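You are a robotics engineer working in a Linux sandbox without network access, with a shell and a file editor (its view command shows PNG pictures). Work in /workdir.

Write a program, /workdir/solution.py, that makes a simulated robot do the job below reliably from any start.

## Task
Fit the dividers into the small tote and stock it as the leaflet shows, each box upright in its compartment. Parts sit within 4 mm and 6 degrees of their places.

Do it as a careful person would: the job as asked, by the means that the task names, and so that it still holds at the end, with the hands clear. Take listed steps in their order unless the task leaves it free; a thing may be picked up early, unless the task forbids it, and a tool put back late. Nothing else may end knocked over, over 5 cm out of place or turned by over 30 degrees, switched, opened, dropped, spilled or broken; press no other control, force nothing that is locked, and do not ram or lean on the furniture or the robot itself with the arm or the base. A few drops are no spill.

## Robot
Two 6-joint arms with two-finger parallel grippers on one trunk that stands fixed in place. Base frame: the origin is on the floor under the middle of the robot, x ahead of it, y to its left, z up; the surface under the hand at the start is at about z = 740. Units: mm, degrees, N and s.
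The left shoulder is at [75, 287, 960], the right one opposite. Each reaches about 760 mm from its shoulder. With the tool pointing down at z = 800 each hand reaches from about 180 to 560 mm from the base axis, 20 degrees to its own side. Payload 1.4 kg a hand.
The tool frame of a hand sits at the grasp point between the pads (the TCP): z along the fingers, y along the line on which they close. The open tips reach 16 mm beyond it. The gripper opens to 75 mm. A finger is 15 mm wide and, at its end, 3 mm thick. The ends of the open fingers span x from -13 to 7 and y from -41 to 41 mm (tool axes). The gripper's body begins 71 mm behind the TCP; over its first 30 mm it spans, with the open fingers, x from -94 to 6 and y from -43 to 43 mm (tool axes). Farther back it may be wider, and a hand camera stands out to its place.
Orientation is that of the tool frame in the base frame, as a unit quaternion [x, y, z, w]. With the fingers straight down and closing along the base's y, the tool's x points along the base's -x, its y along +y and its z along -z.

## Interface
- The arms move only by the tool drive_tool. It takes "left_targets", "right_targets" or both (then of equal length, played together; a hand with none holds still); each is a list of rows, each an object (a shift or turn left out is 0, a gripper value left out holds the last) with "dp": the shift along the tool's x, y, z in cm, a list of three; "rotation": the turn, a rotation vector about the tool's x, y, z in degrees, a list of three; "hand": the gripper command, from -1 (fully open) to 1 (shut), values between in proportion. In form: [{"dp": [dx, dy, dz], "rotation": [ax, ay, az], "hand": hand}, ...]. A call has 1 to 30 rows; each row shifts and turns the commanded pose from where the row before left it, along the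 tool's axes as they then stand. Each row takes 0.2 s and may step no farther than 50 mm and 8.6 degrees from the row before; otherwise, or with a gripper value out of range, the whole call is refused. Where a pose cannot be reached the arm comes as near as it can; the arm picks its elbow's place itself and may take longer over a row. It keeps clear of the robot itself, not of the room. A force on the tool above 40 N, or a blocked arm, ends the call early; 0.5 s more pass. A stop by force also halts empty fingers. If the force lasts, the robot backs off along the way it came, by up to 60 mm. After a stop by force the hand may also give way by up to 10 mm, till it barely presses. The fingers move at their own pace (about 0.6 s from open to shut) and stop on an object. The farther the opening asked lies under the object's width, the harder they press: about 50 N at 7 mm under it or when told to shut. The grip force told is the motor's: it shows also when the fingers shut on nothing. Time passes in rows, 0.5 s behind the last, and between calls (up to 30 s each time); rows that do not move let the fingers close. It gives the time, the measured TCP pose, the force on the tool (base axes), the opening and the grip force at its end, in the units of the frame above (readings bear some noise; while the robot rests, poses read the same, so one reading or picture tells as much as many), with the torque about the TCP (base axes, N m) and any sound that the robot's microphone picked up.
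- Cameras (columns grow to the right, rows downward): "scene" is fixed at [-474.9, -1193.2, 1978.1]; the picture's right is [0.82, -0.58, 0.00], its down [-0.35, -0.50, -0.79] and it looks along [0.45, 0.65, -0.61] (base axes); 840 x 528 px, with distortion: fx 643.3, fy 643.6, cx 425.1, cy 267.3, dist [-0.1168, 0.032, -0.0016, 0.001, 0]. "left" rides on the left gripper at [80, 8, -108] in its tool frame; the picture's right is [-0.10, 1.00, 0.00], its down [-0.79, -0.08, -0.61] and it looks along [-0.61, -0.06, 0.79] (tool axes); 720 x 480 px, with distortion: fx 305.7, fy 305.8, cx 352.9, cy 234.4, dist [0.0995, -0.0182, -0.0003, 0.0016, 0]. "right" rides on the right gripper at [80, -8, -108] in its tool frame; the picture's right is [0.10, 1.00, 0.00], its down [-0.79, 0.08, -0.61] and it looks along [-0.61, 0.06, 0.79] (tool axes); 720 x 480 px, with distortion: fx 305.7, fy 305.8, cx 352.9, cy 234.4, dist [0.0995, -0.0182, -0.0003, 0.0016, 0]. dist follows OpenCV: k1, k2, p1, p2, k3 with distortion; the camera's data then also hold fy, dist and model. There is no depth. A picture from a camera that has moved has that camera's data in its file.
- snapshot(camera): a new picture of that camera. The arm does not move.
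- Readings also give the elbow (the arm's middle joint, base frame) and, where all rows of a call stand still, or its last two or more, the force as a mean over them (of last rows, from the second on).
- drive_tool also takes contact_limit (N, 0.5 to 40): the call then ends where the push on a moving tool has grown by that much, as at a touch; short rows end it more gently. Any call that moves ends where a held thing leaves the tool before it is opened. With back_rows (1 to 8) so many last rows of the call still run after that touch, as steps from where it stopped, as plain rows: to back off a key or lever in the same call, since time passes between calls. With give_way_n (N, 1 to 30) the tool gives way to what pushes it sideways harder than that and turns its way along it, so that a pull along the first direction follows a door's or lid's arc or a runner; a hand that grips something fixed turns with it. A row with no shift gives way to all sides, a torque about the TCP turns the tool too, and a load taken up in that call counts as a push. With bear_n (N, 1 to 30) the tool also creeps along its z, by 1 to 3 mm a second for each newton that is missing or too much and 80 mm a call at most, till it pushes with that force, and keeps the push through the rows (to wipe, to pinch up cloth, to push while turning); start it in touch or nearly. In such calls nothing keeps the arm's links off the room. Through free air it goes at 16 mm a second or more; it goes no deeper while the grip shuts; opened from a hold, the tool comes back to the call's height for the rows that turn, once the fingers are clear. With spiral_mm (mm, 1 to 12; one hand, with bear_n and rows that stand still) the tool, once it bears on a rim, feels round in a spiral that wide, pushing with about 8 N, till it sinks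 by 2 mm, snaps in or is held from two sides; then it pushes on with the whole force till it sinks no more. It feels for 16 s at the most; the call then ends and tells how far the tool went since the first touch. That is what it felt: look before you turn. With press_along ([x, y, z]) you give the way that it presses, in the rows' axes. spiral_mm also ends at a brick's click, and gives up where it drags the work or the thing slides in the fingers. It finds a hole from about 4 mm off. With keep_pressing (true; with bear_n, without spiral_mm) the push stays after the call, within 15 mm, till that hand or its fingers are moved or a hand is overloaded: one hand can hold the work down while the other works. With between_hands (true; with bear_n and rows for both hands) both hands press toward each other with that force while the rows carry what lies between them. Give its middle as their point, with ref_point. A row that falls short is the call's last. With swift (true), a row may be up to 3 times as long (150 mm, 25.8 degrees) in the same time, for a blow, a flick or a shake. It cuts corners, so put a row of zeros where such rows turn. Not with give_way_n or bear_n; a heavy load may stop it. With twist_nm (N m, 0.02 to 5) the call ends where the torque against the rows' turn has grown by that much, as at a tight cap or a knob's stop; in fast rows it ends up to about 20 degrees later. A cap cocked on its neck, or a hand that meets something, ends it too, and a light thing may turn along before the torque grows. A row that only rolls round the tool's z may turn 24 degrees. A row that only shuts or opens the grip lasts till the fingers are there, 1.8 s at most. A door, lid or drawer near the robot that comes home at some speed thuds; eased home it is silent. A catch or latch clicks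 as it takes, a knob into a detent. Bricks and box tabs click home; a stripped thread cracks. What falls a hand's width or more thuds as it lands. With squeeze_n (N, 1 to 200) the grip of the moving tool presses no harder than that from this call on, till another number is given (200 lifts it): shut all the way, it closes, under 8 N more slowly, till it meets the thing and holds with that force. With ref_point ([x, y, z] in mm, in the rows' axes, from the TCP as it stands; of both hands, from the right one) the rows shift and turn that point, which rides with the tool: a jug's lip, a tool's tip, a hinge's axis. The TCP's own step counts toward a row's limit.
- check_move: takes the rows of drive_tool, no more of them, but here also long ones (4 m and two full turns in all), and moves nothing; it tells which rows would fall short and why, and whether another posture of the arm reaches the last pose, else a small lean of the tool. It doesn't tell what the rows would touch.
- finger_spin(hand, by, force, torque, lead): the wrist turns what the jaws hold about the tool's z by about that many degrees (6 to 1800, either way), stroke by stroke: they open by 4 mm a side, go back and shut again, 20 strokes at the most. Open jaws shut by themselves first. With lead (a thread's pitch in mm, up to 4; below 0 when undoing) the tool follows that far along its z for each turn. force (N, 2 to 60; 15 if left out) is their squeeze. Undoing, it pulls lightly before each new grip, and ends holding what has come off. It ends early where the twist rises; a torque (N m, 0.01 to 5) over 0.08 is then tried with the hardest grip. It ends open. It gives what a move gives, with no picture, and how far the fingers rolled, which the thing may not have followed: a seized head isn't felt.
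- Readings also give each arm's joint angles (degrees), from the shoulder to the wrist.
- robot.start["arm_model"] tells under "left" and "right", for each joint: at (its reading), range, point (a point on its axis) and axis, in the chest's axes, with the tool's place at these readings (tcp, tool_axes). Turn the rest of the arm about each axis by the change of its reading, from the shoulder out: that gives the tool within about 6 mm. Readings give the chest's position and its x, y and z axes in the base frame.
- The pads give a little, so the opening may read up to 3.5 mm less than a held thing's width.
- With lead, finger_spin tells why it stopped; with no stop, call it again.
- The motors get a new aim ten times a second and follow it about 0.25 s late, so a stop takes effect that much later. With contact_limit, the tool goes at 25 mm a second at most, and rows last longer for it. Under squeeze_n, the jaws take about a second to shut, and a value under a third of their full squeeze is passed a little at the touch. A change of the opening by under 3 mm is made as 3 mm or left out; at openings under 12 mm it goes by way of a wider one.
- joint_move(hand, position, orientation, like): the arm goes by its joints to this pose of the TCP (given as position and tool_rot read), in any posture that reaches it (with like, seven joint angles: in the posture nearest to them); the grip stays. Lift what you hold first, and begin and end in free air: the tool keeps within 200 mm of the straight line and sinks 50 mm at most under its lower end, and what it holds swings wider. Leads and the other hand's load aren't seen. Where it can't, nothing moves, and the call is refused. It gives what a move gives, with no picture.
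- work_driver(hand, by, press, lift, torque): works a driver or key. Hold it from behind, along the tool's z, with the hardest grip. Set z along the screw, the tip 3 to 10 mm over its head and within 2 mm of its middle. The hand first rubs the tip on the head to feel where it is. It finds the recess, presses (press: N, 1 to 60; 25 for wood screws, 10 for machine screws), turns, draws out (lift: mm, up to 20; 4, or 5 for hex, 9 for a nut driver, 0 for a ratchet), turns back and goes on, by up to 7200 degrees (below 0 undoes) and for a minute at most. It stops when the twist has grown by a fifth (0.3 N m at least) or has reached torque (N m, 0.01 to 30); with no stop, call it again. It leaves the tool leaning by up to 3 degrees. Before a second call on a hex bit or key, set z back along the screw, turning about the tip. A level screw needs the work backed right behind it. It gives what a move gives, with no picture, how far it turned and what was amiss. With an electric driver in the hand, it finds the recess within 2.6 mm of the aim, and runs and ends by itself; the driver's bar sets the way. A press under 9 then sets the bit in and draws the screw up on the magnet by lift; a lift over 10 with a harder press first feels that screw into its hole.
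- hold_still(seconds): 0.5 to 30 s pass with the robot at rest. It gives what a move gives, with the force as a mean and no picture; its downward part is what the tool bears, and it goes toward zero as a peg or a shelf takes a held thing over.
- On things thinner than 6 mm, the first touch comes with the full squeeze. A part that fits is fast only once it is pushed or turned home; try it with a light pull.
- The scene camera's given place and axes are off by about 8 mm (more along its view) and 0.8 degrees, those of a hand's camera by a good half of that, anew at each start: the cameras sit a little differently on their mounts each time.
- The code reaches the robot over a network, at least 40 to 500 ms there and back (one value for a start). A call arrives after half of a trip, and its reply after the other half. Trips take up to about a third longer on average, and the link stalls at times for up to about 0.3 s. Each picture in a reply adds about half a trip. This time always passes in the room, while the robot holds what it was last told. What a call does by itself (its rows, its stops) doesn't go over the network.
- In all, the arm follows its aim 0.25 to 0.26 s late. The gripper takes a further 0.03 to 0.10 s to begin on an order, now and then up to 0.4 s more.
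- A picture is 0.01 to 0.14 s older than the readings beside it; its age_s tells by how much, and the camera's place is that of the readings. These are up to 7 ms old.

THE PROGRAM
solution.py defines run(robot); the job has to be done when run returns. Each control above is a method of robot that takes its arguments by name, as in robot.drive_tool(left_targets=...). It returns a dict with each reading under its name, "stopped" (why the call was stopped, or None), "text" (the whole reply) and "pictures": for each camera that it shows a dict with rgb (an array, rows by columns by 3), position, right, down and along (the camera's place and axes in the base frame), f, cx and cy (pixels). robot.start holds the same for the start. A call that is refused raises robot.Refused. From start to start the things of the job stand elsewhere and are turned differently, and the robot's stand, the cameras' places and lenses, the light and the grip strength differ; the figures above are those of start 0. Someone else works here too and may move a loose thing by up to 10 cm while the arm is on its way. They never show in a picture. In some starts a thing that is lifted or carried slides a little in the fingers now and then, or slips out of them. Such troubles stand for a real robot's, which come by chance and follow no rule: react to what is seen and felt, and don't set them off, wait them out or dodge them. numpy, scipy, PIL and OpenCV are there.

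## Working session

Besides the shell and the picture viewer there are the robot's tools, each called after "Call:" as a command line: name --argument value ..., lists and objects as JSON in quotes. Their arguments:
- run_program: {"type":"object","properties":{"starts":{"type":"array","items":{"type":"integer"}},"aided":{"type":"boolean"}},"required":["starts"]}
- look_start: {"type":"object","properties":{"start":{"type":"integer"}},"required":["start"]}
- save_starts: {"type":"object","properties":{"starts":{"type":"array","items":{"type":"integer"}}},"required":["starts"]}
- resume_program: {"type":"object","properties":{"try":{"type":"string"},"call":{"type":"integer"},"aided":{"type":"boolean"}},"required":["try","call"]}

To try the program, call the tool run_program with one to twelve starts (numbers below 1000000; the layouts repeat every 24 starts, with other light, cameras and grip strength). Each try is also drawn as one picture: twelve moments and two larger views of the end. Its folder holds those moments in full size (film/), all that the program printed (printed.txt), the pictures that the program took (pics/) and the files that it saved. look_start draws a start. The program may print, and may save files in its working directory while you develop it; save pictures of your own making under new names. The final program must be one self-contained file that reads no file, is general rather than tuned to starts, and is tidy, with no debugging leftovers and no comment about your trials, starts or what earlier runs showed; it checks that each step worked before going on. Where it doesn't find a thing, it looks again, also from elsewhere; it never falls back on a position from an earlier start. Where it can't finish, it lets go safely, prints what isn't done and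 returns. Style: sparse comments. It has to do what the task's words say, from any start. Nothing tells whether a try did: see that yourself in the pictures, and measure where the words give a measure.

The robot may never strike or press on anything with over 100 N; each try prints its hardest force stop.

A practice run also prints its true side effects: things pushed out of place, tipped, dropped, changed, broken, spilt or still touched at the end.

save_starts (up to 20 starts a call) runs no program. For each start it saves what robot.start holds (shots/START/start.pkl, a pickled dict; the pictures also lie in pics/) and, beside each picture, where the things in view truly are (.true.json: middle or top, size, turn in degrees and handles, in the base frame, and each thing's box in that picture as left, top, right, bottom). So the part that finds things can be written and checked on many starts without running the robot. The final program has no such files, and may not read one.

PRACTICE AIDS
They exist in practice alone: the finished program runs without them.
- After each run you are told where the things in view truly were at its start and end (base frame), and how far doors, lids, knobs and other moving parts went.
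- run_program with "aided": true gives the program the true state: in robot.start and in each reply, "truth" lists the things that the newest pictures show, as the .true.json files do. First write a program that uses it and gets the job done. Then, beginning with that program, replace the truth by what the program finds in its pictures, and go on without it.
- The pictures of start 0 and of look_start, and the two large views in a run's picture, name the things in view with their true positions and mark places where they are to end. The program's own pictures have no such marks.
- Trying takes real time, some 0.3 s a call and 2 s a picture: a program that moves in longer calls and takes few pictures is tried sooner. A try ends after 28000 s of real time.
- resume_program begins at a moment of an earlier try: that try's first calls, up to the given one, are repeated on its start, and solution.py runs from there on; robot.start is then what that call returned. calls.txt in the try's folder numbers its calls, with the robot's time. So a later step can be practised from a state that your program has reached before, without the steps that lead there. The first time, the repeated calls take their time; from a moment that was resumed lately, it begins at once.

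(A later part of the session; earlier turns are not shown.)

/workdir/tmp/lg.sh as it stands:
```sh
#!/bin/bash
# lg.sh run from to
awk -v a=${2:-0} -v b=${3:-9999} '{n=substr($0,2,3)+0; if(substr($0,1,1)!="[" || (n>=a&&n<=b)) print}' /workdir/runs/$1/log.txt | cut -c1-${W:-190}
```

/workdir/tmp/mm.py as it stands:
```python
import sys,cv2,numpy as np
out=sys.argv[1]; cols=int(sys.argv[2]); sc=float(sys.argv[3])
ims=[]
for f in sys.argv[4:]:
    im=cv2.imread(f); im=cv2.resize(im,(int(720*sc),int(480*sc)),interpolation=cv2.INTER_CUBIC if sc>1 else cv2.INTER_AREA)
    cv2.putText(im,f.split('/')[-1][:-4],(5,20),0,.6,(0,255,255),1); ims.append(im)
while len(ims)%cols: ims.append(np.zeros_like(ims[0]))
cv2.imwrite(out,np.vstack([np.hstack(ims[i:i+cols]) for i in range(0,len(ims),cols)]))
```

Call:
run_program --starts '[170,176,177,179,180,181,187,191]' --aided true

```text
start 170: the program ran to its end; ended at 1913 s after 711 calls; force stops 0; side effects: none; picture: runs/024_start170/film.png
truly, at the start (base frame, mm): small tote middle [528.0, 96.0, 775.0], turned -95.0 degrees; long divider middle [298.0, 194.0, 776.0], turned -108.0 degrees; long divider middle [340.0, 180.0, 776.0], turned -108.0 degrees; short divider middle [488.0, 389.0, 776.0], turned -77.0 degrees; short divider middle [531.0, 398.0, 776.0], turned -77.0 degrees; short divider middle [574.0, 408.0, 776.0], turned -77.0 degrees; candle bulb box middle [471.0, -211.0, 788.0], turned -179.0 degrees; candle bulb box middle [379.0, 392.0, 788.0], turned 147.0 degrees; gauze box middle [696.0, -220.0, 787.0], turned 68.0 degrees; loose tea box middle [285.0, -129.0, 786.0], turned 155.0 degrees; hand cream box middle [590.0, -158.0, 784.0], turned -11.0 degrees; ear plug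 box middle [302.0, -242.0, 783.0], turned 121.0 degrees; loose tea box middle [395.0, 529.0, 786.0], turned -85.0 degrees; hand cream box middle [581.0, -363.0, 784.0], turned 54.0 degrees; ear plug box middle [308.0, -344.0, 783.0], turned 135.0 degrees; small battery box middle [390.0, -296.0, 782.0], turned 7.0 degrees
truly, at the end (base frame, mm): small tote middle [529.0, 98.0, 775.0], turned -95.0 degrees; long divider middle [496.0, 100.0, 774.0], turned -95.0 degrees; long divider middle [562.0, 94.0, 774.0], turned -95.0 degrees; short divider middle [523.0, 23.0, 774.0], turned -5.0 degrees; short divider middle [536.0, 171.0, 774.0], turned -5.0 degrees; short divider middle [529.0, 98.0, 774.0], turned -5.0 degrees; candle bulb box middle [604.0, 203.0, 792.0], turned -95.0 degrees; candle bulb box middle [597.0, 129.0, 792.0], turned 85.0 degrees; gauze box middle [589.0, 57.0, 791.0], turned 85.0 degrees; loose tea box middle [583.0, -18.0, 790.0], turned 85.0 degrees; hand cream box middle [537.0, 208.0, 788.0], turned 175.0 degrees; ear plug box middle [533.0, 135.0, 787.0], turned 175.0 degrees; loose tea box middle [519.0, -12.0, 790.0], turned -95.0 degrees; hand cream box middle [474.0, 215.0, 788.0], turned 85.0 degrees; ear plug box middle [467.0, 140.0, 787.0], turned 85.0 degrees; small battery box middle [453.0, -9.0, 786.0], turned -5.0 degrees
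The tote is divided and stocked.
pictures 288 calls 711 sim 1912.6 real 1741

start 176: the program ran to its end; ended at 2642 s after 887 calls; force stops 0; side effects: none; picture: runs/024_start176/film.png
truly, at the start (base frame, mm): small tote middle [575.0, 44.0, 775.0], turned -78.0 degrees; long divider middle [340.0, 16.0, 776.0], turned -96.0 degrees; long divider middle [384.0, 11.0, 776.0], turned -96.0 degrees; short divider middle [474.0, 342.0, 776.0], turned -93.0 degrees; short divider middle [518.0, 339.0, 776.0], turned -93.0 degrees; short divider middle [562.0, 337.0, 776.0], turned -93.0 degrees; candle bulb box middle [316.0, -274.0, 788.0], turned -165.0 degrees; candle bulb box middle [652.0, 376.0, 788.0], turned 176.0 degrees; gauze box middle [480.0, -266.0, 787.0], turned -157.0 degrees; loose tea box middle [339.0, -384.0, 786.0], turned -92.0 degrees; hand cream box middle [671.0, -186.0, 784.0], turned 143.0 degrees; ear plug box middle [570.0, -274.0, 783.0], turned 140.0 degrees; loose tea box middle [362.0, 255.0, 786.0], turned -74.0 degrees; hand cream box middle [686.0, -364.0, 784.0], turned -140.0 degrees; ear plug box middle [396.0, -189.0, 783.0], turned -108.0 degrees; small battery box middle [792.0, -348.0, 782.0], turned 179.0 degrees
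truly, at the end (base frame, mm): small tote middle [578.0, 43.0, 775.0], turned -79.0 degrees; long divider middle [546.0, 37.0, 774.0], turned -79.0 degrees; long divider middle [609.0, 50.0, 774.0], turned -79.0 degrees; short divider middle [563.0, 116.0, 774.0], turned -169.0 degrees; short divider middle [592.0, -30.0, 774.0], turned -169.0 degrees; short divider middle [578.0, 43.0, 774.0], turned -169.0 degrees; candle bulb box middle [635.0, 93.0, 792.0], turned -78.0 degrees; candle bulb box middle [621.0, 166.0, 792.0], turned -168.0 degrees; gauze box middle [649.0, 20.0, 791.0], turned -79.0 degrees; loose tea box middle [663.0, -52.0, 790.0], turned -78.0 degrees; hand cream box middle [491.0, 139.0, 788.0], turned 101.0 degrees; ear plug box middle [506.0, 67.0, 787.0], turned 101.0 degrees; loose tea box middle [599.0, -67.0, 790.0], turned -169.0 degrees; hand cream box middle [556.0, 152.0, 788.0], turned -168.0 degrees; ear plug box middle [571.0, 80.0, 787.0], turned -78.0 degrees; small battery box middle [518.0, -7.0, 786.0], turned -169.0 degrees
The tote is divided and stocked.
pictures 349 calls 887 sim 2642.2 real 2081

start 177: the program ran to its end; ended at 1806 s after 674 calls; force stops 0; side effects: none; picture: runs/024_start177/film.png
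truly, at the start (base frame, mm): small tote middle [496.0, -121.0, 775.0], turned -89.0 degrees; long divider middle [300.0, -51.0, 776.0], turned -89.0 degrees; long divider middle [344.0, -50.0, 776.0], turned -89.0 degrees; short divider middle [527.0, 206.0, 776.0], turned -82.0 degrees; short divider middle [571.0, 212.0, 776.0], turned -82.0 degrees; short divider middle [614.0, 218.0, 776.0], turned -82.0 degrees; candle bulb box middle [473.0, -489.0, 788.0], turned -141.0 degrees; candle bulb box middle [437.0, 221.0, 788.0], turned -126.0 degrees; gauze box middle [376.0, -369.0, 787.0], turned 31.0 degrees; loose tea box middle [638.0, -601.0, 786.0], turned 95.0 degrees; hand cream box middle [510.0, -575.0, 784.0], turned -10.0 degrees; ear plug box middle [597.0, -373.0, 783.0], turned 108.0 degrees; loose tea box middle [292.0, 238.0, 786.0], turned -149.0 degrees; hand cream box middle [285.0, -347.0, 784.0], turned -55.0 degrees; ear plug box middle [683.0, -529.0, 783.0], turned -95.0 degrees; small battery box middle [496.0, -362.0, 782.0], turned -84.0 degrees
truly, at the end (base frame, mm): small tote middle [496.0, -121.0, 775.0], turned -89.0 degrees; long divider middle [530.0, -121.0, 774.0], turned 91.0 degrees; long divider middle [464.0, -122.0, 774.0], turned 91.0 degrees; short divider middle [497.0, -122.0, 774.0], turned 1.0 degrees; short divider middle [496.0, -48.0, 774.0], turned 1.0 degrees; short divider middle [498.0, -196.0, 774.0], turned -179.0 degrees; candle bulb box middle [562.0, -83.0, 792.0], turned -179.0 degrees; candle bulb box middle [562.0, -9.0, 792.0], turned -179.0 degrees; gauze box middle [563.0, -157.0, 791.0], turned 1.0 degrees; loose tea box middle [498.0, -233.0, 790.0], turned 91.0 degrees; hand cream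 box middle [494.0, -10.0, 788.0], turned -89.0 degrees; ear plug box middle [496.0, -85.0, 787.0], turned 91.0 degrees; loose tea box middle [563.0, -232.0, 790.0], turned 91.0 degrees; hand cream box middle [427.0, -11.0, 788.0], turned 1.0 degrees; ear plug box middle [429.0, -84.0, 787.0], turned -89.0 degrees; small battery box middle [433.0, -234.0, 786.0], turned -89.0 degrees
The tote is divided and stocked.
pictures 270 calls 674 sim 1806.0 real 1619

start 179: the program ran to its end; ended at 1805 s after 651 calls; force stops 0; side effects: none; picture: runs/024_start179/film.png
truly, at the start (base frame, mm): small tote middle [515.0, -88.0, 775.0], turned -81.0 degrees; long divider middle [272.0, -15.0, 776.0], turned -89.0 degrees; long divider middle [316.0, -14.0, 776.0], turned -89.0 degrees; short divider middle [440.0, 244.0, 776.0], turned -98.0 degrees; short divider middle [484.0, 238.0, 776.0], turned -98.0 degrees; short divider middle [527.0, 232.0, 776.0], turned -98.0 degrees; candle bulb box middle [569.0, -582.0, 788.0], turned -27.0 degrees; candle bulb box middle [596.0, 266.0, 788.0], turned 92.0 degrees; gauze box middle [782.0, -327.0, 787.0], turned -71.0 degrees; loose tea box middle [448.0, -302.0, 786.0], turned 97.0 degrees; hand cream box middle [581.0, -311.0, 784.0], turned -40.0 degrees; ear plug box middle [362.0, -463.0, 783.0], turned 21.0 degrees; loose tea box middle [344.0, 242.0, 786.0], turned -86.0 degrees; hand cream box middle [318.0, -378.0, 784.0], turned -121.0 degrees; ear plug box middle [559.0, -413.0, 783.0], turned 16.0 degrees; small battery box middle [737.0, -438.0, 782.0], turned 16.0 degrees
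truly, at the end (base frame, mm): small tote middle [514.0, -89.0, 775.0], turned -80.0 degrees; long divider middle [482.0, -95.0, 774.0], turned 100.0 degrees; long divider middle [547.0, -84.0, 774.0], turned -80.0 degrees; short divider middle [527.0, -162.0, 774.0], turned -170.0 degrees; short divider middle [514.0, -89.0, 774.0], turned 10.0 degrees; short divider middle [502.0, -16.0, 774.0], turned -170.0 degrees; candle bulb box middle [573.0, -41.0, 792.0], turned 9.0 degrees; candle bulb box middle [561.0, 32.0, 792.0], turned 100.0 degrees; gauze box middle [586.0, -114.0, 791.0], turned -80.0 degrees; loose tea box middle [597.0, -188.0, 790.0], turned 100.0 degrees; hand cream box middle [429.0, 8.0, 788.0], turned 9.0 degrees; ear plug box middle [508.0, -52.0, 787.0], turned 10.0 degrees; loose tea box middle [531.0, -199.0, 790.0], turned -170.0 degrees; hand cream box middle [495.0, 20.0, 788.0], turned -80.0 degrees; ear plug box middle [443.0, -63.0, 787.0], turned 10.0 degrees; small battery box middle [454.0, -136.0, 786.0], turned 10.0 degrees
right arm: stopped in row 7 (right hand): the held thing left the tool; the commanded pose is now the measured one
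the green box is not where it was
The tote is divided and stocked.
pictures 272 calls 651 sim 1804.9 real 1597

start 180: the program ran to its end; ended at 1964 s after 713 calls; force stops 0; side effects: none; picture: runs/024_start180/film.png
truly, at the start (base frame, mm): small tote middle [535.0, -99.0, 775.0], turned -82.0 degrees; long divider middle [283.0, -121.0, 776.0], turned -89.0 degrees; long divider middle [327.0, -120.0, 776.0], turned -89.0 degrees; short divider middle [552.0, 197.0, 776.0], turned -101.0 degrees; short divider middle [595.0, 188.0, 776.0], turned -101.0 degrees; short divider middle [638.0, 179.0, 776.0], turned -101.0 degrees; candle bulb box middle [391.0, -461.0, 788.0], turned 127.0 degrees; candle bulb box middle [348.0, 110.0, 788.0], turned -130.0 degrees; gauze box middle [596.0, -469.0, 787.0], turned -102.0 degrees; loose tea box middle [336.0, -563.0, 786.0], turned 27.0 degrees; hand cream box middle [575.0, -327.0, 784.0], turned 87.0 degrees; ear plug box middle [691.0, -391.0, 783.0], turned -179.0 degrees; loose tea box middle [449.0, 148.0, 786.0], turned -164.0 degrees; hand cream box middle [425.0, -323.0, 784.0], turned -102.0 degrees; ear plug box middle [299.0, -473.0, 783.0], turned -156.0 degrees; small battery box middle [553.0, -559.0, 782.0], turned 100.0 degrees
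truly, at the end (base frame, mm): small tote middle [537.0, -101.0, 775.0], turned -82.0 degrees; long divider middle [570.0, -96.0, 774.0], turned -82.0 degrees; long divider middle [505.0, -105.0, 774.0], turned 98.0 degrees; short divider middle [527.0, -27.0, 774.0], turned 8.0 degrees; short divider middle [547.0, -175.0, 774.0], turned -172.0 degrees; short divider middle [537.0, -101.0, 774.0], turned 8.0 degrees; candle bulb box middle [598.0, -56.0, 792.0], turned 98.0 degrees; candle bulb box middle [585.0, 18.0, 792.0], turned -82.0 degrees; gauze box middle [607.0, -128.0, 791.0], turned -82.0 degrees; loose tea box middle [616.0, -203.0, 790.0], turned 98.0 degrees; hand cream box middle [456.0, 0.0, 788.0], turned 98.0 degrees; ear plug box middle [467.0, -73.0, 787.0], turned -172.0 degrees; loose tea box middle [552.0, -212.0, 790.0], turned -172.0 degrees; hand cream box middle [522.0, 9.0, 788.0], turned -172.0 degrees; ear plug box middle [532.0, -65.0, 787.0], turned -172.0 degrees; small battery box middle [486.0, -221.0, 786.0], turned 98.0 degrees
right arm: stopped in row 6 (right hand): the held thing left the tool; the commanded pose is now the measured one
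right arm: stopped in row 8 (right hand): the held thing left the tool; the commanded pose is now the measured one
The tote is divided and stocked.
pictures 300 calls 713 sim 1963.9 real 1754

start 181: the program ran to its end; ended at 2568 s after 890 calls; force stops 0; side effects: none; picture: runs/024_start181/film.png
truly, at the start (base frame, mm): small tote middle [550.0, -47.0, 775.0], turned -90.0 degrees; long divider middle [336.0, -67.0, 776.0], turned -101.0 degrees; long divider middle [379.0, -76.0, 776.0], turned -101.0 degrees; short divider middle [566.0, 290.0, 776.0], turned -116.0 degrees; short divider middle [606.0, 270.0, 776.0], turned -116.0 degrees; short divider middle [645.0, 251.0, 776.0], turned -116.0 degrees; candle bulb box middle [650.0, -350.0, 788.0], turned 160.0 degrees; candle bulb box middle [404.0, 177.0, 788.0], turned -92.0 degrees; gauze box middle [648.0, -258.0, 787.0], turned 55.0 degrees; loose tea box middle [459.0, -258.0, 786.0], turned 98.0 degrees; hand cream box middle [520.0, -412.0, 784.0], turned -76.0 degrees; ear plug box middle [528.0, -574.0, 783.0], turned 90.0 degrees; loose tea box middle [427.0, 268.0, 786.0], turned 72.0 degrees; hand cream box middle [395.0, -354.0, 784.0], turned 49.0 degrees; ear plug box middle [360.0, -582.0, 783.0], turned 16.0 degrees; small battery box middle [361.0, -464.0, 782.0], turned 120.0 degrees
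truly, at the end (base frame, mm): small tote middle [543.0, -46.0, 775.0], turned -91.0 degrees; long divider middle [510.0, -46.0, 774.0], turned -91.0 degrees; long divider middle [576.0, -48.0, 774.0], turned -91.0 degrees; short divider middle [545.0, 27.0, 774.0], turned 179.0 degrees; short divider middle [542.0, -121.0, 774.0], turned 179.0 degrees; short divider middle [543.0, -47.0, 774.0], turned 179.0 degrees; candle bulb box middle [607.0, -12.0, 792.0], turned 179.0 degrees; candle bulb box middle [612.0, 64.0, 792.0], turned -91.0 degrees; gauze box middle [607.0, -86.0, 791.0], turned 89.0 degrees; loose tea box middle [607.0, -160.0, 790.0], turned 89.0 degrees; hand cream box middle [477.0, 64.0, 788.0], turned -94.0 degrees; ear plug box middle [478.0, -8.0, 787.0], turned 89.0 degrees; loose tea box middle [541.0, -157.0, 790.0], turned -1.0 degrees; hand cream box middle [545.0, 63.0, 788.0], turned 89.0 degrees; ear plug box middle [543.0, -10.0, 787.0], turned 89.0 degrees; small battery box middle [476.0, -82.0, 786.0], turned 89.0 degrees
The tote is divided and stocked.
pictures 353 calls 890 sim 2567.8 real 2114

start 187: the program ran to its end; ended at 1967 s after 694 calls; force stops 0; side effects: none; picture: runs/024_start187/film.png
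truly, at the start (base frame, mm): small tote middle [508.0, 55.0, 775.0], turned -87.0 degrees; long divider middle [288.0, 99.0, 776.0], turned -101.0 degrees; long divider middle [331.0, 91.0, 776.0], turned -101.0 degrees; short divider middle [492.0, 343.0, 776.0], turned -94.0 degrees; short divider middle [536.0, 340.0, 776.0], turned -94.0 degrees; short divider middle [580.0, 338.0, 776.0], turned -94.0 degrees; candle bulb box middle [548.0, -413.0, 788.0], turned -133.0 degrees; candle bulb box middle [401.0, 440.0, 788.0], turned 57.0 degrees; gauze box middle [766.0, -335.0, 787.0], turned 40.0 degrees; loose tea box middle [444.0, -492.0, 786.0], turned 18.0 degrees; hand cream box middle [291.0, -263.0, 784.0], turned -1.0 degrees; ear plug box middle [500.0, -317.0, 783.0], turned 101.0 degrees; loose tea box middle [698.0, 345.0, 786.0], turned 51.0 degrees; hand cream box middle [550.0, -233.0, 784.0], turned 39.0 degrees; ear plug box middle [340.0, -142.0, 783.0], turned 107.0 degrees; small battery box middle [289.0, -480.0, 782.0], turned -46.0 degrees
truly, at the end (base frame, mm): small tote middle [509.0, 53.0, 775.0], turned -87.0 degrees; long divider middle [477.0, 51.0, 774.0], turned -87.0 degrees; long divider middle [542.0, 54.0, 774.0], turned -87.0 degrees; short divider middle [506.0, 126.0, 774.0], turned -177.0 degrees; short divider middle [509.0, 52.0, 774.0], turned -177.0 degrees; short divider middle [513.0, -22.0, 774.0], turned -177.0 degrees; candle bulb box middle [573.0, 93.0, 792.0], turned 93.0 degrees; candle bulb box middle [569.0, 167.0, 792.0], turned 93.0 degrees; gauze box middle [576.0, 19.0, 791.0], turned 3.0 degrees; loose tea box middle [579.0, -54.0, 790.0], turned 3.0 degrees; hand cream box middle [504.0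, 163.0, 788.0], turned 93.0 degrees; ear plug box middle [441.0, 86.0, 787.0], turned 93.0 degrees; loose tea box middle [514.0, -59.0, 790.0], turned 93.0 degrees; hand cream box middle [439.0, 160.0, 788.0], turned 2.0 degrees; ear plug box middle [509.0, 90.0, 787.0], turned -177.0 degrees; small battery box middle [284.0, -452.0, 782.0], turned -158.0 degrees
the green box cannot be brought to its place in this hold
no way is found to fill the place of a green one
no way is found to fill the place of a green one
no way is found to fill the place of a green one
no way is found to fill the place of a green one
no way is found to fill the place of a green one
no way is found to fill the place of a green one
no way is found to fill the place of a green one
Not in place: green
pictures 286 calls 694 sim 1966.7 real 1742

start 191: the program ran to its end; ended at 2008 s after 690 calls; force stops 0; side effects: none; picture: runs/024_start191/film.png
truly, at the start (base frame, mm): small tote middle [399.0, 20.0, 775.0], turned 95.0 degrees; long divider middle [184.0, 31.0, 776.0], turned -86.0 degrees; long divider middle [228.0, 34.0, 776.0], turned -86.0 degrees; short divider middle [397.0, 299.0, 776.0], turned -56.0 degrees; short divider middle [434.0, 323.0, 776.0], turned -56.0 degrees; short divider middle [471.0, 348.0, 776.0], turned -56.0 degrees; candle bulb box middle [484.0, -375.0, 788.0], turned -76.0 degrees; candle bulb box middle [201.0, 251.0, 788.0], turned -48.0 degrees; gauze box middle [278.0, -385.0, 787.0], turned -96.0 degrees; loose tea box middle [386.0, -208.0, 786.0], turned -1.0 degrees; hand cream box middle [209.0, -291.0, 784.0], turned -22.0 degrees; ear plug box middle [514.0, -293.0, 783.0], turned 74.0 degrees; loose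 tea box middle [255.0, 427.0, 786.0], turned -54.0 degrees; hand cream box middle [403.0, -479.0, 784.0], turned 50.0 degrees; ear plug box middle [572.0, -447.0, 783.0], turned -55.0 degrees; small battery box middle [593.0, -295.0, 782.0], turned -91.0 degrees
truly, at the end (base frame, mm): small tote middle [398.0, 21.0, 775.0], turned 95.0 degrees; long divider middle [365.0, 18.0, 774.0], turned -85.0 degrees; long divider middle [431.0, 24.0, 774.0], turned -85.0 degrees; short divider middle [398.0, 21.0, 774.0], turned 5.0 degrees; short divider middle [391.0, 94.0, 774.0], turned 5.0 degrees; short divider middle [405.0, -53.0, 774.0], turned 5.0 degrees; candle bulb box middle [459.0, 63.0, 792.0], turned -85.0 degrees; candle bulb box middle [452.0, 136.0, 792.0], turned -175.0 degrees; gauze box middle [466.0, -11.0, 791.0], turned 6.0 degrees; loose tea box middle [474.0, -85.0, 790.0], turned 5.0 degrees; hand cream box middle [322.0, 126.0, 788.0], turned 5.0 degrees; ear plug box middle [394.0, 57.0, 787.0], turned 95.0 degrees; loose tea box middle [407.0, -90.0, 790.0], turned -84.0 degrees; hand cream box middle [386.0, 132.0, 788.0], turned 5.0 degrees; ear plug box middle [329.0, 51.0, 787.0], turned 5.0 degrees; small battery box middle [342.0, -96.0, 786.0], turned -84.0 degrees
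The tote is divided and stocked.
pictures 277 calls 690 sim 2008.0 real 1784
```

```bash
cd /workdir && python tmp/fin.py 024_start170 024_start176 024_start177 024_start179 024_start180 024_start181 024_start187 024_start191; grep -h MEMORY runs/024_*/log.txt | cut -c7- | tr '\n' ' '; echo; grep -n "MOVE\|MISHAP\|RETRY" runs/024_start187/log.txt | tail -16 | cut -c1-200
```

```text
170 RET1 MIS0 COR0 for0 REF0 SOU0 | pi -2,1(-1.5,1.9) gr ?(-0.1,0.0)
176 RET1 MIS0 COR5 for0 REF0 SOU0 | gr -3,-1(-2.2,0.1) gr ?(-1.0,-0.2)
177 RET1 MIS0 COR0 for0 REF0 SOU0 | or -1,-0(-2.0,-0.2) gr ?(-0.7,-0.3)
179 RET1 MIS2 COR0 for0 REF0 SOU0 | or -1,-1(-1.6,-1.5) gr ?(0.9,-0.1)
180 RET4 MIS2 COR0 for0 REF0 SOU0 | gr ?(-0.7,0.1)
181 RET2 MIS0 COR2 for0 REF0 SOU0 | bl -2,-2(-2.3,-0.9) or -2,-3(-2.0,-1.4) gr ?(-1.0,-0.4)
187 RET3 MIS8 COR0 for0 REF0 SOU0 | pu 2,-0(2.0,-0.1) or 1,-1(1.8,-1.5) gr ?(-1.4,-0.9) gr ?(?)
191 RET0 MIS0 COR0 for0 REF0 SOU0 | bl -2,-2(-1.8,-0.7) or -2,0(-2.0,0.9) gr ?(-0.4,-1.1)
MEMORY 386 cpu 368 MEMORY 368 cpu 413 MEMORY 375 cpu 313 MEMORY 370 cpu 319 MEMORY 385 cpu 373 MEMORY 372 cpu 440 MEMORY 371 cpu 383 MEMORY 374 cpu 371 
559:[232] MOVE purple left 4.04 [  0.     0.    37.15   0.   160.     0.  ] [ 344.58 -141.79  783.04   -0.05    0.14  -72.2 ] [509.31  92.24 786.92] False
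583:[241] MOVE orange right 14.07 [  0.     0.    35.04   0.   122.     0.  ] [ 554.12 -230.94  783.86   -0.14   -0.05   39.51] [439.54 162.24 788.02] False
627:[253] MOVE green right 9.6 [   0.      0.     35.59 -106.02  106.02   35.47] [ 655.53 -203.67  781.53    0.01   -0.22  -78.54] [447.9   14.08 785.96] False
654:[263] MOVE purple right 7.35 [  0.     0.    36.59   0.   143.     0.  ] [ 505.18 -315.04  782.87   -0.07   -0.04   11.98] [443.96  88.3  786.99] False
682:[273] MOVE green right 6.41 [  0.     0.    36.15   0.   160.     0.  ] [ 295.59 -480.18  782.     -0.04    0.02   45.05] [452.45 -59.89 785.9 ] False
699:[277] RETRY the green box cannot be brought to its place in this hold
705:[278] RETRY the green box cannot be brought to its place in this hold
711:[279] RETRY the green box cannot be brought to its place in this hold
712:[279] MISHAP the green box cannot be brought to its place in this hold
734:[286] MISHAP no way is found to fill the place of a green one
735:[286] MISHAP no way is found to fill the place of a green one
736:[286] MISHAP no way is found to fill the place of a green one
737:[286] MISHAP no way is found to fill the place of a green one
738:[286] MISHAP no way is found to fill the place of a green one
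739:[286] MISHAP no way is found to fill the place of a green one
740:[286] MISHAP no way is found to fill the place of a green one
```

```bash
cd /workdir && W=190 tmp/lg.sh 024_start187 273 286 | head -60; python tmp/mm.py tmp/m.jpg 3 0.7 runs/024_start187/v27{4,6,7}.jpg runs/024_start187/v28{2,5,6}.jpg
```

```text
[273]   see r 1.0 blu0.62 red0.84 sho1.00 red0.82 sho0.97 pur0.95 pin0.82 sho1.00 tot0.85 ora0.81 lon0.86 lon0.84 blu0.89 lea1.00 gre0.76 pur0.78 ora0.75
[273]         review blue 0.62 0.9 39 0.62 0.9 [ 0. -0. -0.  0. -0. -0.] False False
[273] SET [-0.74 -0.42  0.16 -0.02 -0.19 -0.1 ]
[273] MOVE green right 6.41 [  0.     0.    36.15   0.   160.     0.  ] [ 295.59 -480.18  782.     -0.04    0.02   45.05] [452.45 -59.89 785.9 ] False
[274]   see r 0.5 gre1.00 lea1.00 tot1.00
[274]         new tote [124.  29. 775.] 0.95 0.67 44.0 True
[275]   see r 1.6 blu0.78 gre0.99 red0.29 sho0.13 pin0.73 sho0.06 blu0.64 lea0.92 tot0.46
[275]         review tote 0.46 0.23 150 0.5 0.25 [-0.   0.1  0.   0.   0.   0.2] False False
[275]         review tote 0.46 0.23 150 0.58 0.17 [-32.  -26.6   0.    0.    0.    2. ] False False
[276]   see r 2.0 blu0.38 gre0.76 red0.81 pin0.76 sho0.00 blu0.85 lea0.85 tot0.46
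[276]         locate 0.4 [np.False_, np.True_, np.True_]
[276]         review tote 0.46 0.29 119 0.52 0.31 [-1.7 -0.1  0.   0.   0.  -0.1] False False
[276]         review tote 0.46 0.29 119 0.87 1.0 [-32.1 -16.    0.    0.    0.    2.1] False False
[276] steer 0.49 [ 0.04 -0.22  0.69 -0.59 -0.44 -0.2 ]
[276] grip 51.9
[277]   see r 2.3 blu0.57 sho0.23 gre*1.00 red0.05 sho0.00 pin0.06 sho0.46 blu0.47 lea1.00 tot0.41
[277]         lettering 600 0.99 0.99 [-0.1  0.   0.   0.  -0.   0. ] True
[277]         review tote 0.41 0.11 189 0.41 0.11 [-0. -0. -0.  0.  0.  0.] False False
[277]         review tote 0.41 0.11 189 0.5 0.33 [  0.9 158.9   0.    0.    0.   -0.1] False False
[277] hold 51.9 [ -0.51  -0.06  35.76  -0.06 159.9   -0.09] False
[277] RETRY the green box cannot be brought to its place in this hold
[278]   see r 2.1 blu0.21 sho0.00 gre*1.00 sho0.20 pin0.27 sho0.00 blu0.32 lea1.00 red0.00 tot0.34
[278]         lettering 600 1.0 1.0 [ 0.  0.  0.  0. -0. -0.] True
[278]         review tote 0.34 0.1 190 0.35 0.1 [-0.  -0.   0.   0.   0.  -0.2] False False
[278]         review tote 0.34 0.1 190 0.34 0.1 [-0. -0. -0.  0.  0.  0.] False False
[278] hold 51.9 [ -0.46  -0.05  35.88  -0.09 160.17  -0.14] False
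[278] RETRY the green box cannot be brought to its place in this hold
[279]   see r 2.9 blu0.06 sho0.00 gre*1.00 sho0.07 sho0.00 blu0.17 lea1.00 red0.11 pin0.15 tot0.29
[279]         lettering 600 1.0 1.0 [-0.  0.  0.  0. -0.  0.] True
[279]         review tote 0.29 0.05 184 0.31 0.04 [-0.1  0.   0.   0.   0.  -0.3] False False
[279]         review tote 0.29 0.05 184 0.29 0.05 [-0. -0. -0.  0.  0.  0.] False False
[279] hold 51.9 [ -0.4   -0.05  35.83  -0.06 160.32  -0.17] False
[279] RETRY the green box cannot be brought to its place in this hold
[279] MISHAP the green box cannot be brought to its place in this hold
[280]   see r 2.6 blu0.09 sho0.00 gre*1.00 sho0.07 sho0.15 blu0.03 lea1.00 red0.11 pin0.21 tot0.31
[280]         lettering 600 1.0 1.0 [ 0.  0. -0.  0. -0.  0.] True
[280]         review tote 0.31 0.05 177 0.3 0.06 [-0.3  0.   0.   0.   0.  -0.2] False False
[280]         review tote 0.31 0.05 177 0.31 0.05 [-0. -0. -0.  0.  0.  0.] False False
[280] hold 51.9 [ -0.36  -0.04  35.82  -0.07 160.39  -0.19] False
[281]   see r 0.7 gre*1.00
[281]         lettering 600 0.99 1.0 [-0. -0.  0.  0.  0.  0.] True
[281] hold 51.9 [ -0.39  -0.02  35.83  -0.04 160.36  -0.24] False
[282]   see r 0.6 gre*1.00
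[282]         lettering 600 1.0 1.0 [ 0. -0. -0.  0.  0.  0.] True
[282] steer 0.99 [ 2.53 -0.98  1.02  0.19  0.62 -0.2 ]
[283]   see r 0.6 gre*1.00
[283]         lettering 600 1.0 1.0 [ 0.  0. -0.  0. -0.  0.] True
[283] steer 0.37 [ 1.17 -0.19  0.37 -0.    0.13  0.08]
[284]   see r 0.7 gre*1.00
[284]         lettering 600 0.99 1.0 [-0. -0. -0.  0. -0.  0.] True
[284] steer 0.18 [-0.08  0.2  -0.29  0.02 -0.05  0.01]
[284] down [ 0.18  0.06  3.8  -0.06 -0.   -0.02]
[285]   see r 0.3 gre1.00
[285] SET [-1.11  0.29  0.    0.    0.   -0.23]
[286]   see r 0.5 gre0.84
[286] MISHAP no way is found to fill the place of a green one
[286] MISHAP no way is found to fill the place of a green one
[286] MISHAP no way is found to fill the place of a green one
[286] MISHAP no way is found to fill the place of a green one
[286] MISHAP no way is found to fill the place of a green one
```

View /workdir/tmp/m.jpg

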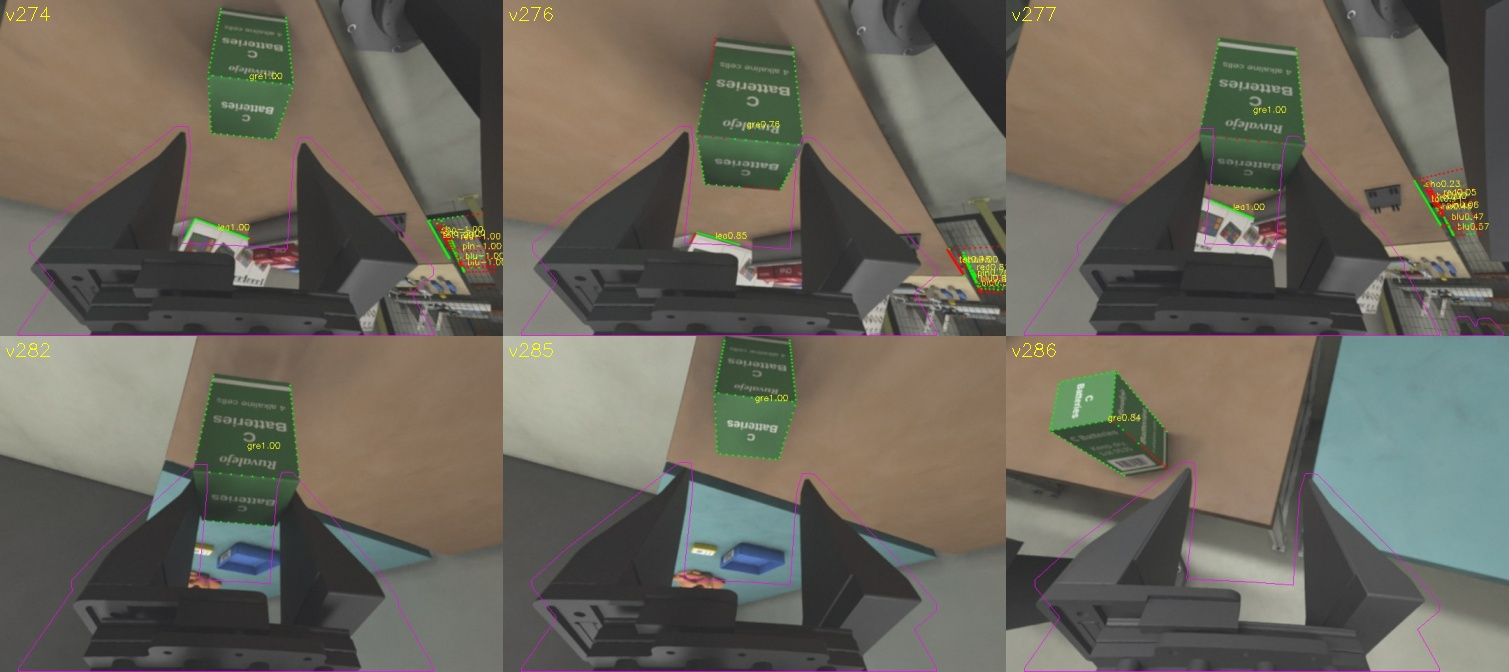

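```bash
cd /workdir && for s in 170 176 177 179 180 181; do echo "== $s"; grep -h "MISHAP\|RETRY\|CORRECT\|new tote\|new leaflet\|forget\|STOPPED\|locate" runs/024_start$s/log.txt | awk -F']' '{n=substr($1,2)+0; if (n>12) print}' | cut -c1-130; done; grep -c "new tote\|new leaflet" runs/02[0-4]_*/log.txt | awk -F: '{printf "%s ",$2}'; grep "new tote\|new leaflet" runs/02[0-4]_*/log.txt | awk -F'[][]' '$2+0>12' | cut -c1-140
```

```text
== 170
[ 15]         locate 0.4 [np.True_, np.True_, np.False_, np.True_, np.False_]
[ 84] RETRY the short divider does not go into its slots
== 176
[ 50]         locate 0.4 [np.True_, np.True_, np.True_, np.True_, np.True_, np.True_, np.True_, np.True_]
[ 64]         locate 0.4 [np.True_, np.True_, np.True_, np.True_, np.True_, np.True_, np.True_]
[120] RETRY the short divider does not go into its slots
[180] CORRECT pink 33.55 [-2.39 -1.58 -0.06  0.06 -0.17  0.3 ]
[190] CORRECT pink 33.51 [-2.66  0.4  -0.16  0.   -0.15  0.37]
[213] CORRECT pink 34.05 [-1.74  2.38 -0.18 -0.1  -0.31  0.28]
[220] CORRECT red 19.27 [-2.44 -1.24 -0.15 -0.05 -0.09  0.08]
[225]         locate 0.4 [np.True_, np.True_, np.True_]
[249]         locate 0.4 [np.True_, np.False_, np.True_, np.False_, np.True_]
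[331] CORRECT orange 11.24 [ 2.73  0.05  0.   -0.04 -0.42 -0.55]
== 177
[ 15] RETRY no free way for the right arm
== 179
[196] STOPPED stopped in row 7 (right hand): the held thing left the tool; the commanded pose is now the measured one
[196] RETRY right arm: stopped in row 7 (right hand): the held thing left the tool; the commanded pose is now the measured one
[196] MISHAP right arm: stopped in row 7 (right hand): the held thing left the tool; the commanded pose is now the measured one
[229] MISHAP the green box is not where it was
== 180
[ 28] RETRY the long divider does not go into its slots
[ 29]         locate 0.4 [np.False_, np.True_, np.False_, np.False_, np.False_, np.True_, np.False_]
[ 29]         locate 1.2 [np.True_, np.True_, np.True_, np.True_, np.True_, np.True_, np.False_]
[ 30]         locate 0.4 [np.True_, np.True_, np.True_, np.True_, np.True_, np.True_, np.True_, np.False_, np.True_]
[ 85]         locate 0.4 [np.True_, np.True_, np.False_]
[117]         locate 0.4 [np.True_, np.False_, np.False_, np.False_]
[117]         locate 1.2 [np.True_, np.True_, np.False_, np.False_]
[130]         locate 0.4 [np.True_, np.False_, np.True_, np.False_]
[133] RETRY the short divider does not go into its slots
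[224] STOPPED stopped in row 6 (right hand): the held thing left the tool; the commanded pose is now the measured one
[224] RETRY right arm: stopped in row 6 (right hand): the held thing left the tool; the commanded pose is now the measured one
[224] MISHAP right arm: stopped in row 6 (right hand): the held thing left the tool; the commanded pose is now the measured one
[285] STOPPED stopped in row 8 (right hand): the held thing left the tool; the commanded pose is now the measured one
[285] RETRY right arm: stopped in row 8 (right hand): the held thing left the tool; the commanded pose is now the measured one
[285] MISHAP right arm: stopped in row 8 (right hand): the held thing left the tool; the commanded pose is now the measured one
== 181
[ 52]         locate 0.4 [np.False_, np.False_, np.True_, np.False_, np.False_]
[ 52]         locate 1.2 [np.False_, np.False_, np.True_, np.False_, np.False_]
[140] RETRY the short divider does not go into its slots
[151] RETRY the short divider does not go into its slots
[168]         locate 0.4 [np.True_, np.True_, np.True_, np.True_]
[305] CORRECT blue 10.97 [ 1.07 -2.43 -0.48  0.02 -0.17 -0.08]
[322] CORRECT orange 43.83 [-2.82  0.74 -0.15  0.03 -0.18  0.34]
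3 2 2 2 2 2 2 2 2 2 2 2 2 2 2 2 2 2 2 2 2 2 2 2 2 2 2 2 3 2 runs/024_start187/log.txt:[274]         new tote [124.  29. 775.] 0.95 0.67 44.0 True
```

```bash
cd /workdir && W=150 tmp/lg.sh 024_start176 168 226 | grep -v "review\|lettering\| see " | head -90
```

```text
[168] steer 0.74 [ 1.48 -1.34  0.12  0.34 -0.01 -0.03]
[168] grip 50.6
[169] hold 50.6 [-18.14   0.38  38.53  -0.03 128.9   -0.19] False
[170] hold 50.6 [-18.37   0.37  38.5   -0.05 128.91  -0.2 ] False
[171] steer 1.84 [ 5.65  1.99  1.5  -0.02  0.58 -0.38]
[172] steer 0.73 [ 1.44 -1.22  1.08  0.18  0.36 -0.24]
[173] steer 0.63 [-1.98 -0.03 -0.07 -0.1  -0.65  0.05]
[174] steer 2.1 [-3.79  0.57 -1.72 -0.15 -0.55  0.23]
[175] steer 2.28 [ 3.5  -0.33  0.09  0.01  0.4  -0.05]
[176] steer 1.49 [ 3.13  0.26  0.96  0.21 -0.15 -0.12]
[177] steer 1.83 [ 1.51 -1.79 -0.56  0.12  0.24 -0.15]
[177] down [-1.13 -2.19  2.61 -0.24  0.2   0.01]
[178] SET [-2.56 -1.81 -0.08 -0.   -0.14  0.05]
[180] CORRECT pink 33.55 [-2.39 -1.58 -0.06  0.06 -0.17  0.3 ]
[183] steer 0.59 [ 1.77 -0.45  0.19  0.03  0.13  0.07]
[183] grip 50.6
[184] steer 1.59 [ 2.5   0.7   1.73  0.15  0.44 -0.13]
[185] steer 2.45 [ 2.99 -2.59  0.98  0.09  0.33 -0.2 ]
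[186] steer 1.75 [ 1.63  1.55 -0.53  0.17  0.07 -0.02]
[187] steer 1.47 [ 2.26  0.52  0.22 -0.1   0.2  -0.15]
[187] down [-1.47  0.25  1.53 -0.1   0.19  0.18]
[188] SET [-2.69  0.21 -0.21  0.   -0.13  0.25]
[190] CORRECT pink 33.51 [-2.66  0.4  -0.16  0.   -0.15  0.37]
[193] steer 0.44 [-0.2   0.79  0.01 -0.07 -0.24  0.13]
[193] grip 50.6
[194] steer 1.85 [ 2.78 -0.22  2.48 -0.02 -0.04  0.  ]
[195] steer 2.24 [ 2.73 -2.18 -0.61  0.04  0.48 -0.02]
[196] steer 1.46 [-1.72  0.64  0.31  0.01 -0.44  0.11]
[197] steer 1.33 [-0.76  1.76 -1.25 -0.03  0.01 -0.12]
[197] down [-0.85  1.6   4.87 -0.08 -0.    0.1 ]
[198] SET [-1.91  1.53 -0.23  0.03 -0.17  0.18]
[198] MOVE red right 15.59 [  0.     0.    38.1   96.85  96.85 -46.2 ] [ 343.59 -382.01  785.94   -0.04    0.06   87.71] [663.42 -45.44 789.84] False
[201] steer 0.41 [ 1.22 -0.29  0.68 -0.03  0.   -0.12]
[201] grip 51.0
[202] hold 51.0 [ -0.51   0.17  36.67  -0.08 128.78  -0.18] False
[203] hold 51.0 [ -0.56   0.17  36.76  -0.05 128.74  -0.21] False
[204] steer 1.11 [ 1.05  2.52 -0.84 -0.06  0.03 -0.  ]
[205] steer 0.78 [ 1.5   0.71  1.58  0.09 -1.16 -0.13]
[206] steer 0.37 [-0.69 -0.18 -1.47  0.19  0.   -0.08]
[207] steer 1.57 [-2.45  1.49 -1.97  0.01 -0.14  0.18]
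[208] steer 1.44 [ 2.16 -1.76  1.72  0.19 -0.03  0.16]
[209] steer 1.6 [-1.94  1.93 -1.63 -0.18 -0.2  -0.13]
[210] steer 1.58 [ 1.56 -0.91 -1.03  0.29  0.07 -0.05]
[210] down [-1.58 -1.42  2.95 -0.23  0.03 -0.2 ]
[211] SET [-1.84 -1.33 -0.44 -0.02 -0.05  0.09]
[213] CORRECT pink 34.05 [-1.74  2.38 -0.18 -0.1  -0.31  0.28]
[216] steer 0.36 [ 1.07 -0.29  0.55  0.09 -0.05  0.1 ]
[216] grip 50.6
[217] steer 0.52 [ 0.37  0.3  -0.19  0.16  0.16 -0.  ]
[217] down [-0.52  0.09  3.29 -0.13  0.14 -0.12]
[218] SET [-0.61  0.55 -0.33 -0.   -0.07  0.38]
[220] CORRECT red 19.27 [-2.44 -1.24 -0.15 -0.05 -0.09  0.08]
[223] steer 0.75 [-1.3  -1.34 -0.81  0.05 -0.05  0.12]
[223] grip 51.0
[224] steer 1.95 [ 4.07 -0.68  0.78  0.21  0.28  0.03]
[225]         locate 0.4 [np.True_, np.True_, np.True_]
[225] steer 3.63 [ 4.35  1.19 -0.35 -0.01  0.66 -0.06]
[226] steer 1.53 [ 1.14 -1.05 -1.16  0.13  0.27 -0.01]
```

```bash
cd /workdir && W=170 tmp/lg.sh 024_start181 126 168 | grep -v "False$\|lettering" | head -100
```

```text
[126]   see l 0.8 lon0.94 lon0.91 lea1.00 sho0.99 sho*0.90 tot0.94 blu0.67 pin0.88
[126] steer 0.93 [ 1.88 -0.79 -0.31  0.25  0.04  0.03]
[126] ends (67, 7, -2) [-1.68 -1.29 -1.02 -1.67 -0.62 -0.89]
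[127]   see r 1.1 lon0.95 lon0.90 lea1.00 sho0.84 sho*0.88 tot0.92 pin0.73
[128]   see l 0.5 lon0.91 lon0.86 lea1.00 sho0.98 sho*0.94 tot0.92 blu0.75 pin0.88
[128] steer 2.28 [-4.54 -2.47 -1.42  0.58 -0.8  -0.36]
[129]   see r 0.9 lon0.95 lon0.95 lea1.00 sho0.85 sho*0.78 tot0.93 pin0.73
[130]   see l 0.5 lon0.87 lon0.88 lea1.00 sho0.99 sho*0.92 tot0.92 blu0.66 pin0.86
[130] steer 2.14 [-2.73 -2.53 -4.07  0.33 -0.27 -0.04]
[130] ends (67, 7, 0.5) [-0.21 -3.11  5.35 -0.28 -2.44  4.46]
[131]   see r 1.0 lon0.98 lon0.96 lea1.00 sho0.87 sho*0.83 tot0.94 pin0.78
[132]   see l 0.6 lon0.92 lon0.86 lea1.00 sho0.99 sho*0.96 tot0.93 blu0.68 pin0.91
[132] level 2.5 [ 4.81 -4.03 11.82  4.85 -4.43  8.15]
[133]   see r 1.9 lon1.00 lon0.95 lea1.00 sho0.85 sho*0.74 tot0.94 pin0.73
[134]   see l 0.5 lon0.91 lon0.90 lea1.00 sho0.99 sho*0.96 tot0.93 blu0.67 pin0.90
[134] steer 1.92 [ 4.81 -3.56  1.74  0.09  0.29  0.11]
[135]   see r 1.7 lon0.98 lon0.95 lea1.00 sho0.85 sho*0.72 tot0.94 pin0.68
[136]   see l 0.6 lon0.94 lon0.91 lea1.00 sho0.99 sho*1.00 tot0.95 blu0.69 pin0.90
[136] steer 1.64 [ 2.74 -0.88 -0.86 -0.12  0.28  0.22]
[136] ends (67, 7, -2) [-2.95 -0.8  -1.56 -2.88 -0.55 -0.61]
[137]   see r 1.3 lon0.97 lon0.95 lea1.00 sho0.82 sho*0.72 tot0.92 pin0.71
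[138]   see l 1.4 lon0.95 lon0.94 lea0.70 sho0.94 sho*0.92 tot0.80 blu0.14 pin0.83
[138]         review short 0.22 0.18 67 0.94 1.0 [-0.5 -0.9  1.2  0.4  0.1 -0.1] True True
[138]         review pink 0.21 0.05 65 0.83 0.65 [-1.2 -1.8  0.   0.   0.   0.6] True True
[138] steer 2.59 [-0.04 -3.26 -5.86  0.32 -0.11  0.07]
[139]   see r 1.0 lon0.94 lon0.95 lea1.00 sho0.85 sho*0.86 tot0.93 pin0.71
[140]   see l 0.5 lon0.75 lon0.90 lea1.00 sho0.98 sho*0.96 tot0.85 pin0.86 blu0.78
[140] steer 3.78 [-3.65 -5.12 -2.09  0.37 -0.88 -0.41]
[140] ends (67, 7, 0.5) [ 2.4  -5.52  5.49  2.21 -5.68  2.53]
[140] RETRY the short divider does not go into its slots
[141]   see l 0.7 lon0.94 lea1.00 sho0.98 sho*0.98 tot0.96 pin0.83 blu0.81
[142]   see l 1.3 lon0.94 lon0.94 lea1.00 sho0.99 sho*0.94 tot0.96 pin0.85 blu0.73
[142] watch 0.37 [1 1 0 1 1 1 1 1 1 1]
[143]   see r 0.8 lon0.97 lon0.99 lea1.00 sho0.81 sho*0.83 tot0.94 red0.95
[144]   see r 1.3 lon0.99 lon0.99 lea1.00 sho0.81 sho*0.81 tot0.93 red0.96
[145]   see l 0.7 lon0.93 lon0.91 lea1.00 sho0.97 sho*0.92 tot0.93 pin0.89 blu0.65
[145] steer 0.4 [-0.49 -0.54 -0.37  0.03  0.02  0.01]
[145] ends (78, 7, -2) [ 0.12 -0.61  0.56  0.12 -0.52  0.64]
[146]   see r 0.9 lon0.95 lon0.99 lea1.00 sho0.79 sho*0.83 tot0.92 red0.96
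[147]   see l 1.7 lon0.92 lon0.90 lea1.00 sho0.99 sho*0.92 tot0.94 blu0.65 pin0.90
[147] steer 0.39 [-0.13 -0.19  0.95  0.02 -0.    0.02]
[147] ends (67, 7, -2) [ 0.71 -0.25 -0.64  0.71 -0.14 -0.65]
[148]   see r 0.9 lon0.94 lon0.97 lea1.00 sho0.81 sho*0.81 tot0.91 red0.96
[149]   see l 0.7 lon0.87 lon0.87 lea1.00 sho0.98 sho*0.98 tot0.91 blu0.62 pin0.86
[149] steer 2.72 [-4.13 -3.4  -1.13  0.25 -0.91 -0.44]
[150]   see r 0.9 lon0.97 lon0.97 lea1.00 sho0.81 sho*0.84 tot0.92 red0.96 pin0.67
[151]   see l 0.6 lon0.73 lon0.88 lea1.00 sho0.98 sho*0.98 tot0.86 blu0.70 pin0.84
[151] steer 2.95 [-4.34 -3.51 -0.25  0.37 -1.19 -0.59]
[151] ends (67, 7, 0.5) [ 4.41 -3.79  5.03  4.16 -4.42  1.06]
[151] RETRY the short divider does not go into its slots
[152]   see l 0.5 lon0.93 lea1.00 sho0.98 sho*0.96 tot0.96 blu0.66 pin0.84
[153]   see l 2.1 lon0.96 lon0.92 lea1.00 sho0.99 sho*0.92 tot0.96 blu0.64 pin0.90
[153] watch 0.36 [1 1 0 1 1 1 1 1 1 1]
[154]   see r 0.9 lon0.97 lon0.98 lea0.98 sho0.83 sho*0.91 tot0.94 pin0.89
[155]   see r 0.6 lon0.99 lon0.92 lea1.00 sho0.82 sho*0.74 tot0.92 pin0.96
[156]   see l 1.4 lon0.91 lon0.87 lea1.00 sho1.00 sho*0.90 tot0.93 blu0.67 pin0.92
[156] steer 2.23 [-1.73 -2.61 -1.29  0.42 -0.39 -0.07]
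[157]   see r 1.0 lon0.95 lon0.94 lea0.99 sho0.81 sho*0.76 tot0.92 pin0.92
[158]   see l 0.7 lon0.97 lon0.93 lea1.00 sho0.99 sho*0.94 tot0.96 blu0.62 pin0.91
[158] steer 4.02 [ 6.48  1.79  6.29 -0.46  0.62  0.32]
[159]   see r 1.9 lon0.95 lon0.97 lea0.98 sho0.83 sho*0.79 tot0.93 pin0.96
[160]   see l 0.5 lon0.93 lon0.92 lea1.00 sho0.99 sho*0.96 tot0.94 blu0.70 pin0.89
[160] steer 1.21 [ 2.06  0.08  0.91 -0.14  0.42  0.21]
[161]   see r 1.1 lon0.96 lon0.97 lea0.99 sho0.83 sho*0.74 tot0.93 pin0.91
[162]   see l 0.5 lon0.92 lon0.94 lea1.00 sho0.98 sho*0.94 tot0.94 blu0.76 pin0.86
[162] steer 0.91 [-1.05  0.75  0.78 -0.05  0.26  0.04]
[162] ends (78, 7, -2) [ 1.03  0.83 -0.38  1.09  0.8   0.49]
[163]   see r 1.7 lon0.92 lon0.95 lea0.99 sho0.83 sho*0.78 tot0.92 pin0.86
[164]   see l 0.5 lon0.94 lon0.91 lea1.00 sho0.99 sho*0.96 tot0.95 blu0.68 pin0.84
[164] steer 1.33 [ 2.12 -0.59 -0.66  0.    0.31  0.08]
[165]   see r 0.8 lon0.96 lon0.95 lea0.96 sho0.83 sho*0.78 tot0.92 pin0.90
[166]   see l 0.8 lon0.93 lon0.94 lea1.00 sho1.00 sho*0.96 tot0.96 blu0.74 pin0.88
[166] steer 1.68 [ 4.7   2.31  1.88 -0.22  0.33  0.08]
[166] ends (67, 7, -2) [-2.77  2.66 -5.03 -2.69  2.33 -3.92]
[167]   see r 0.6 lon0.95 lon0.92 lea0.96 sho0.85 sho*0.76 tot0.92 pin0.90
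[168]   see l 2.3 lon0.94 lon0.94 lea1.00 sho0.99 sho*0.92 tot0.95 blu0.68 pin0.90
[168]         locate 0.4 [np.True_, np.True_, np.True_, np.True_]
[168] steer 0.62 [-0.28  0.41 -1.73  0.24  0.02 -0.09]
[168] ends (67, 7, 0.5) [-0.91  0.02  1.48 -0.91  0.36  1.54]
```

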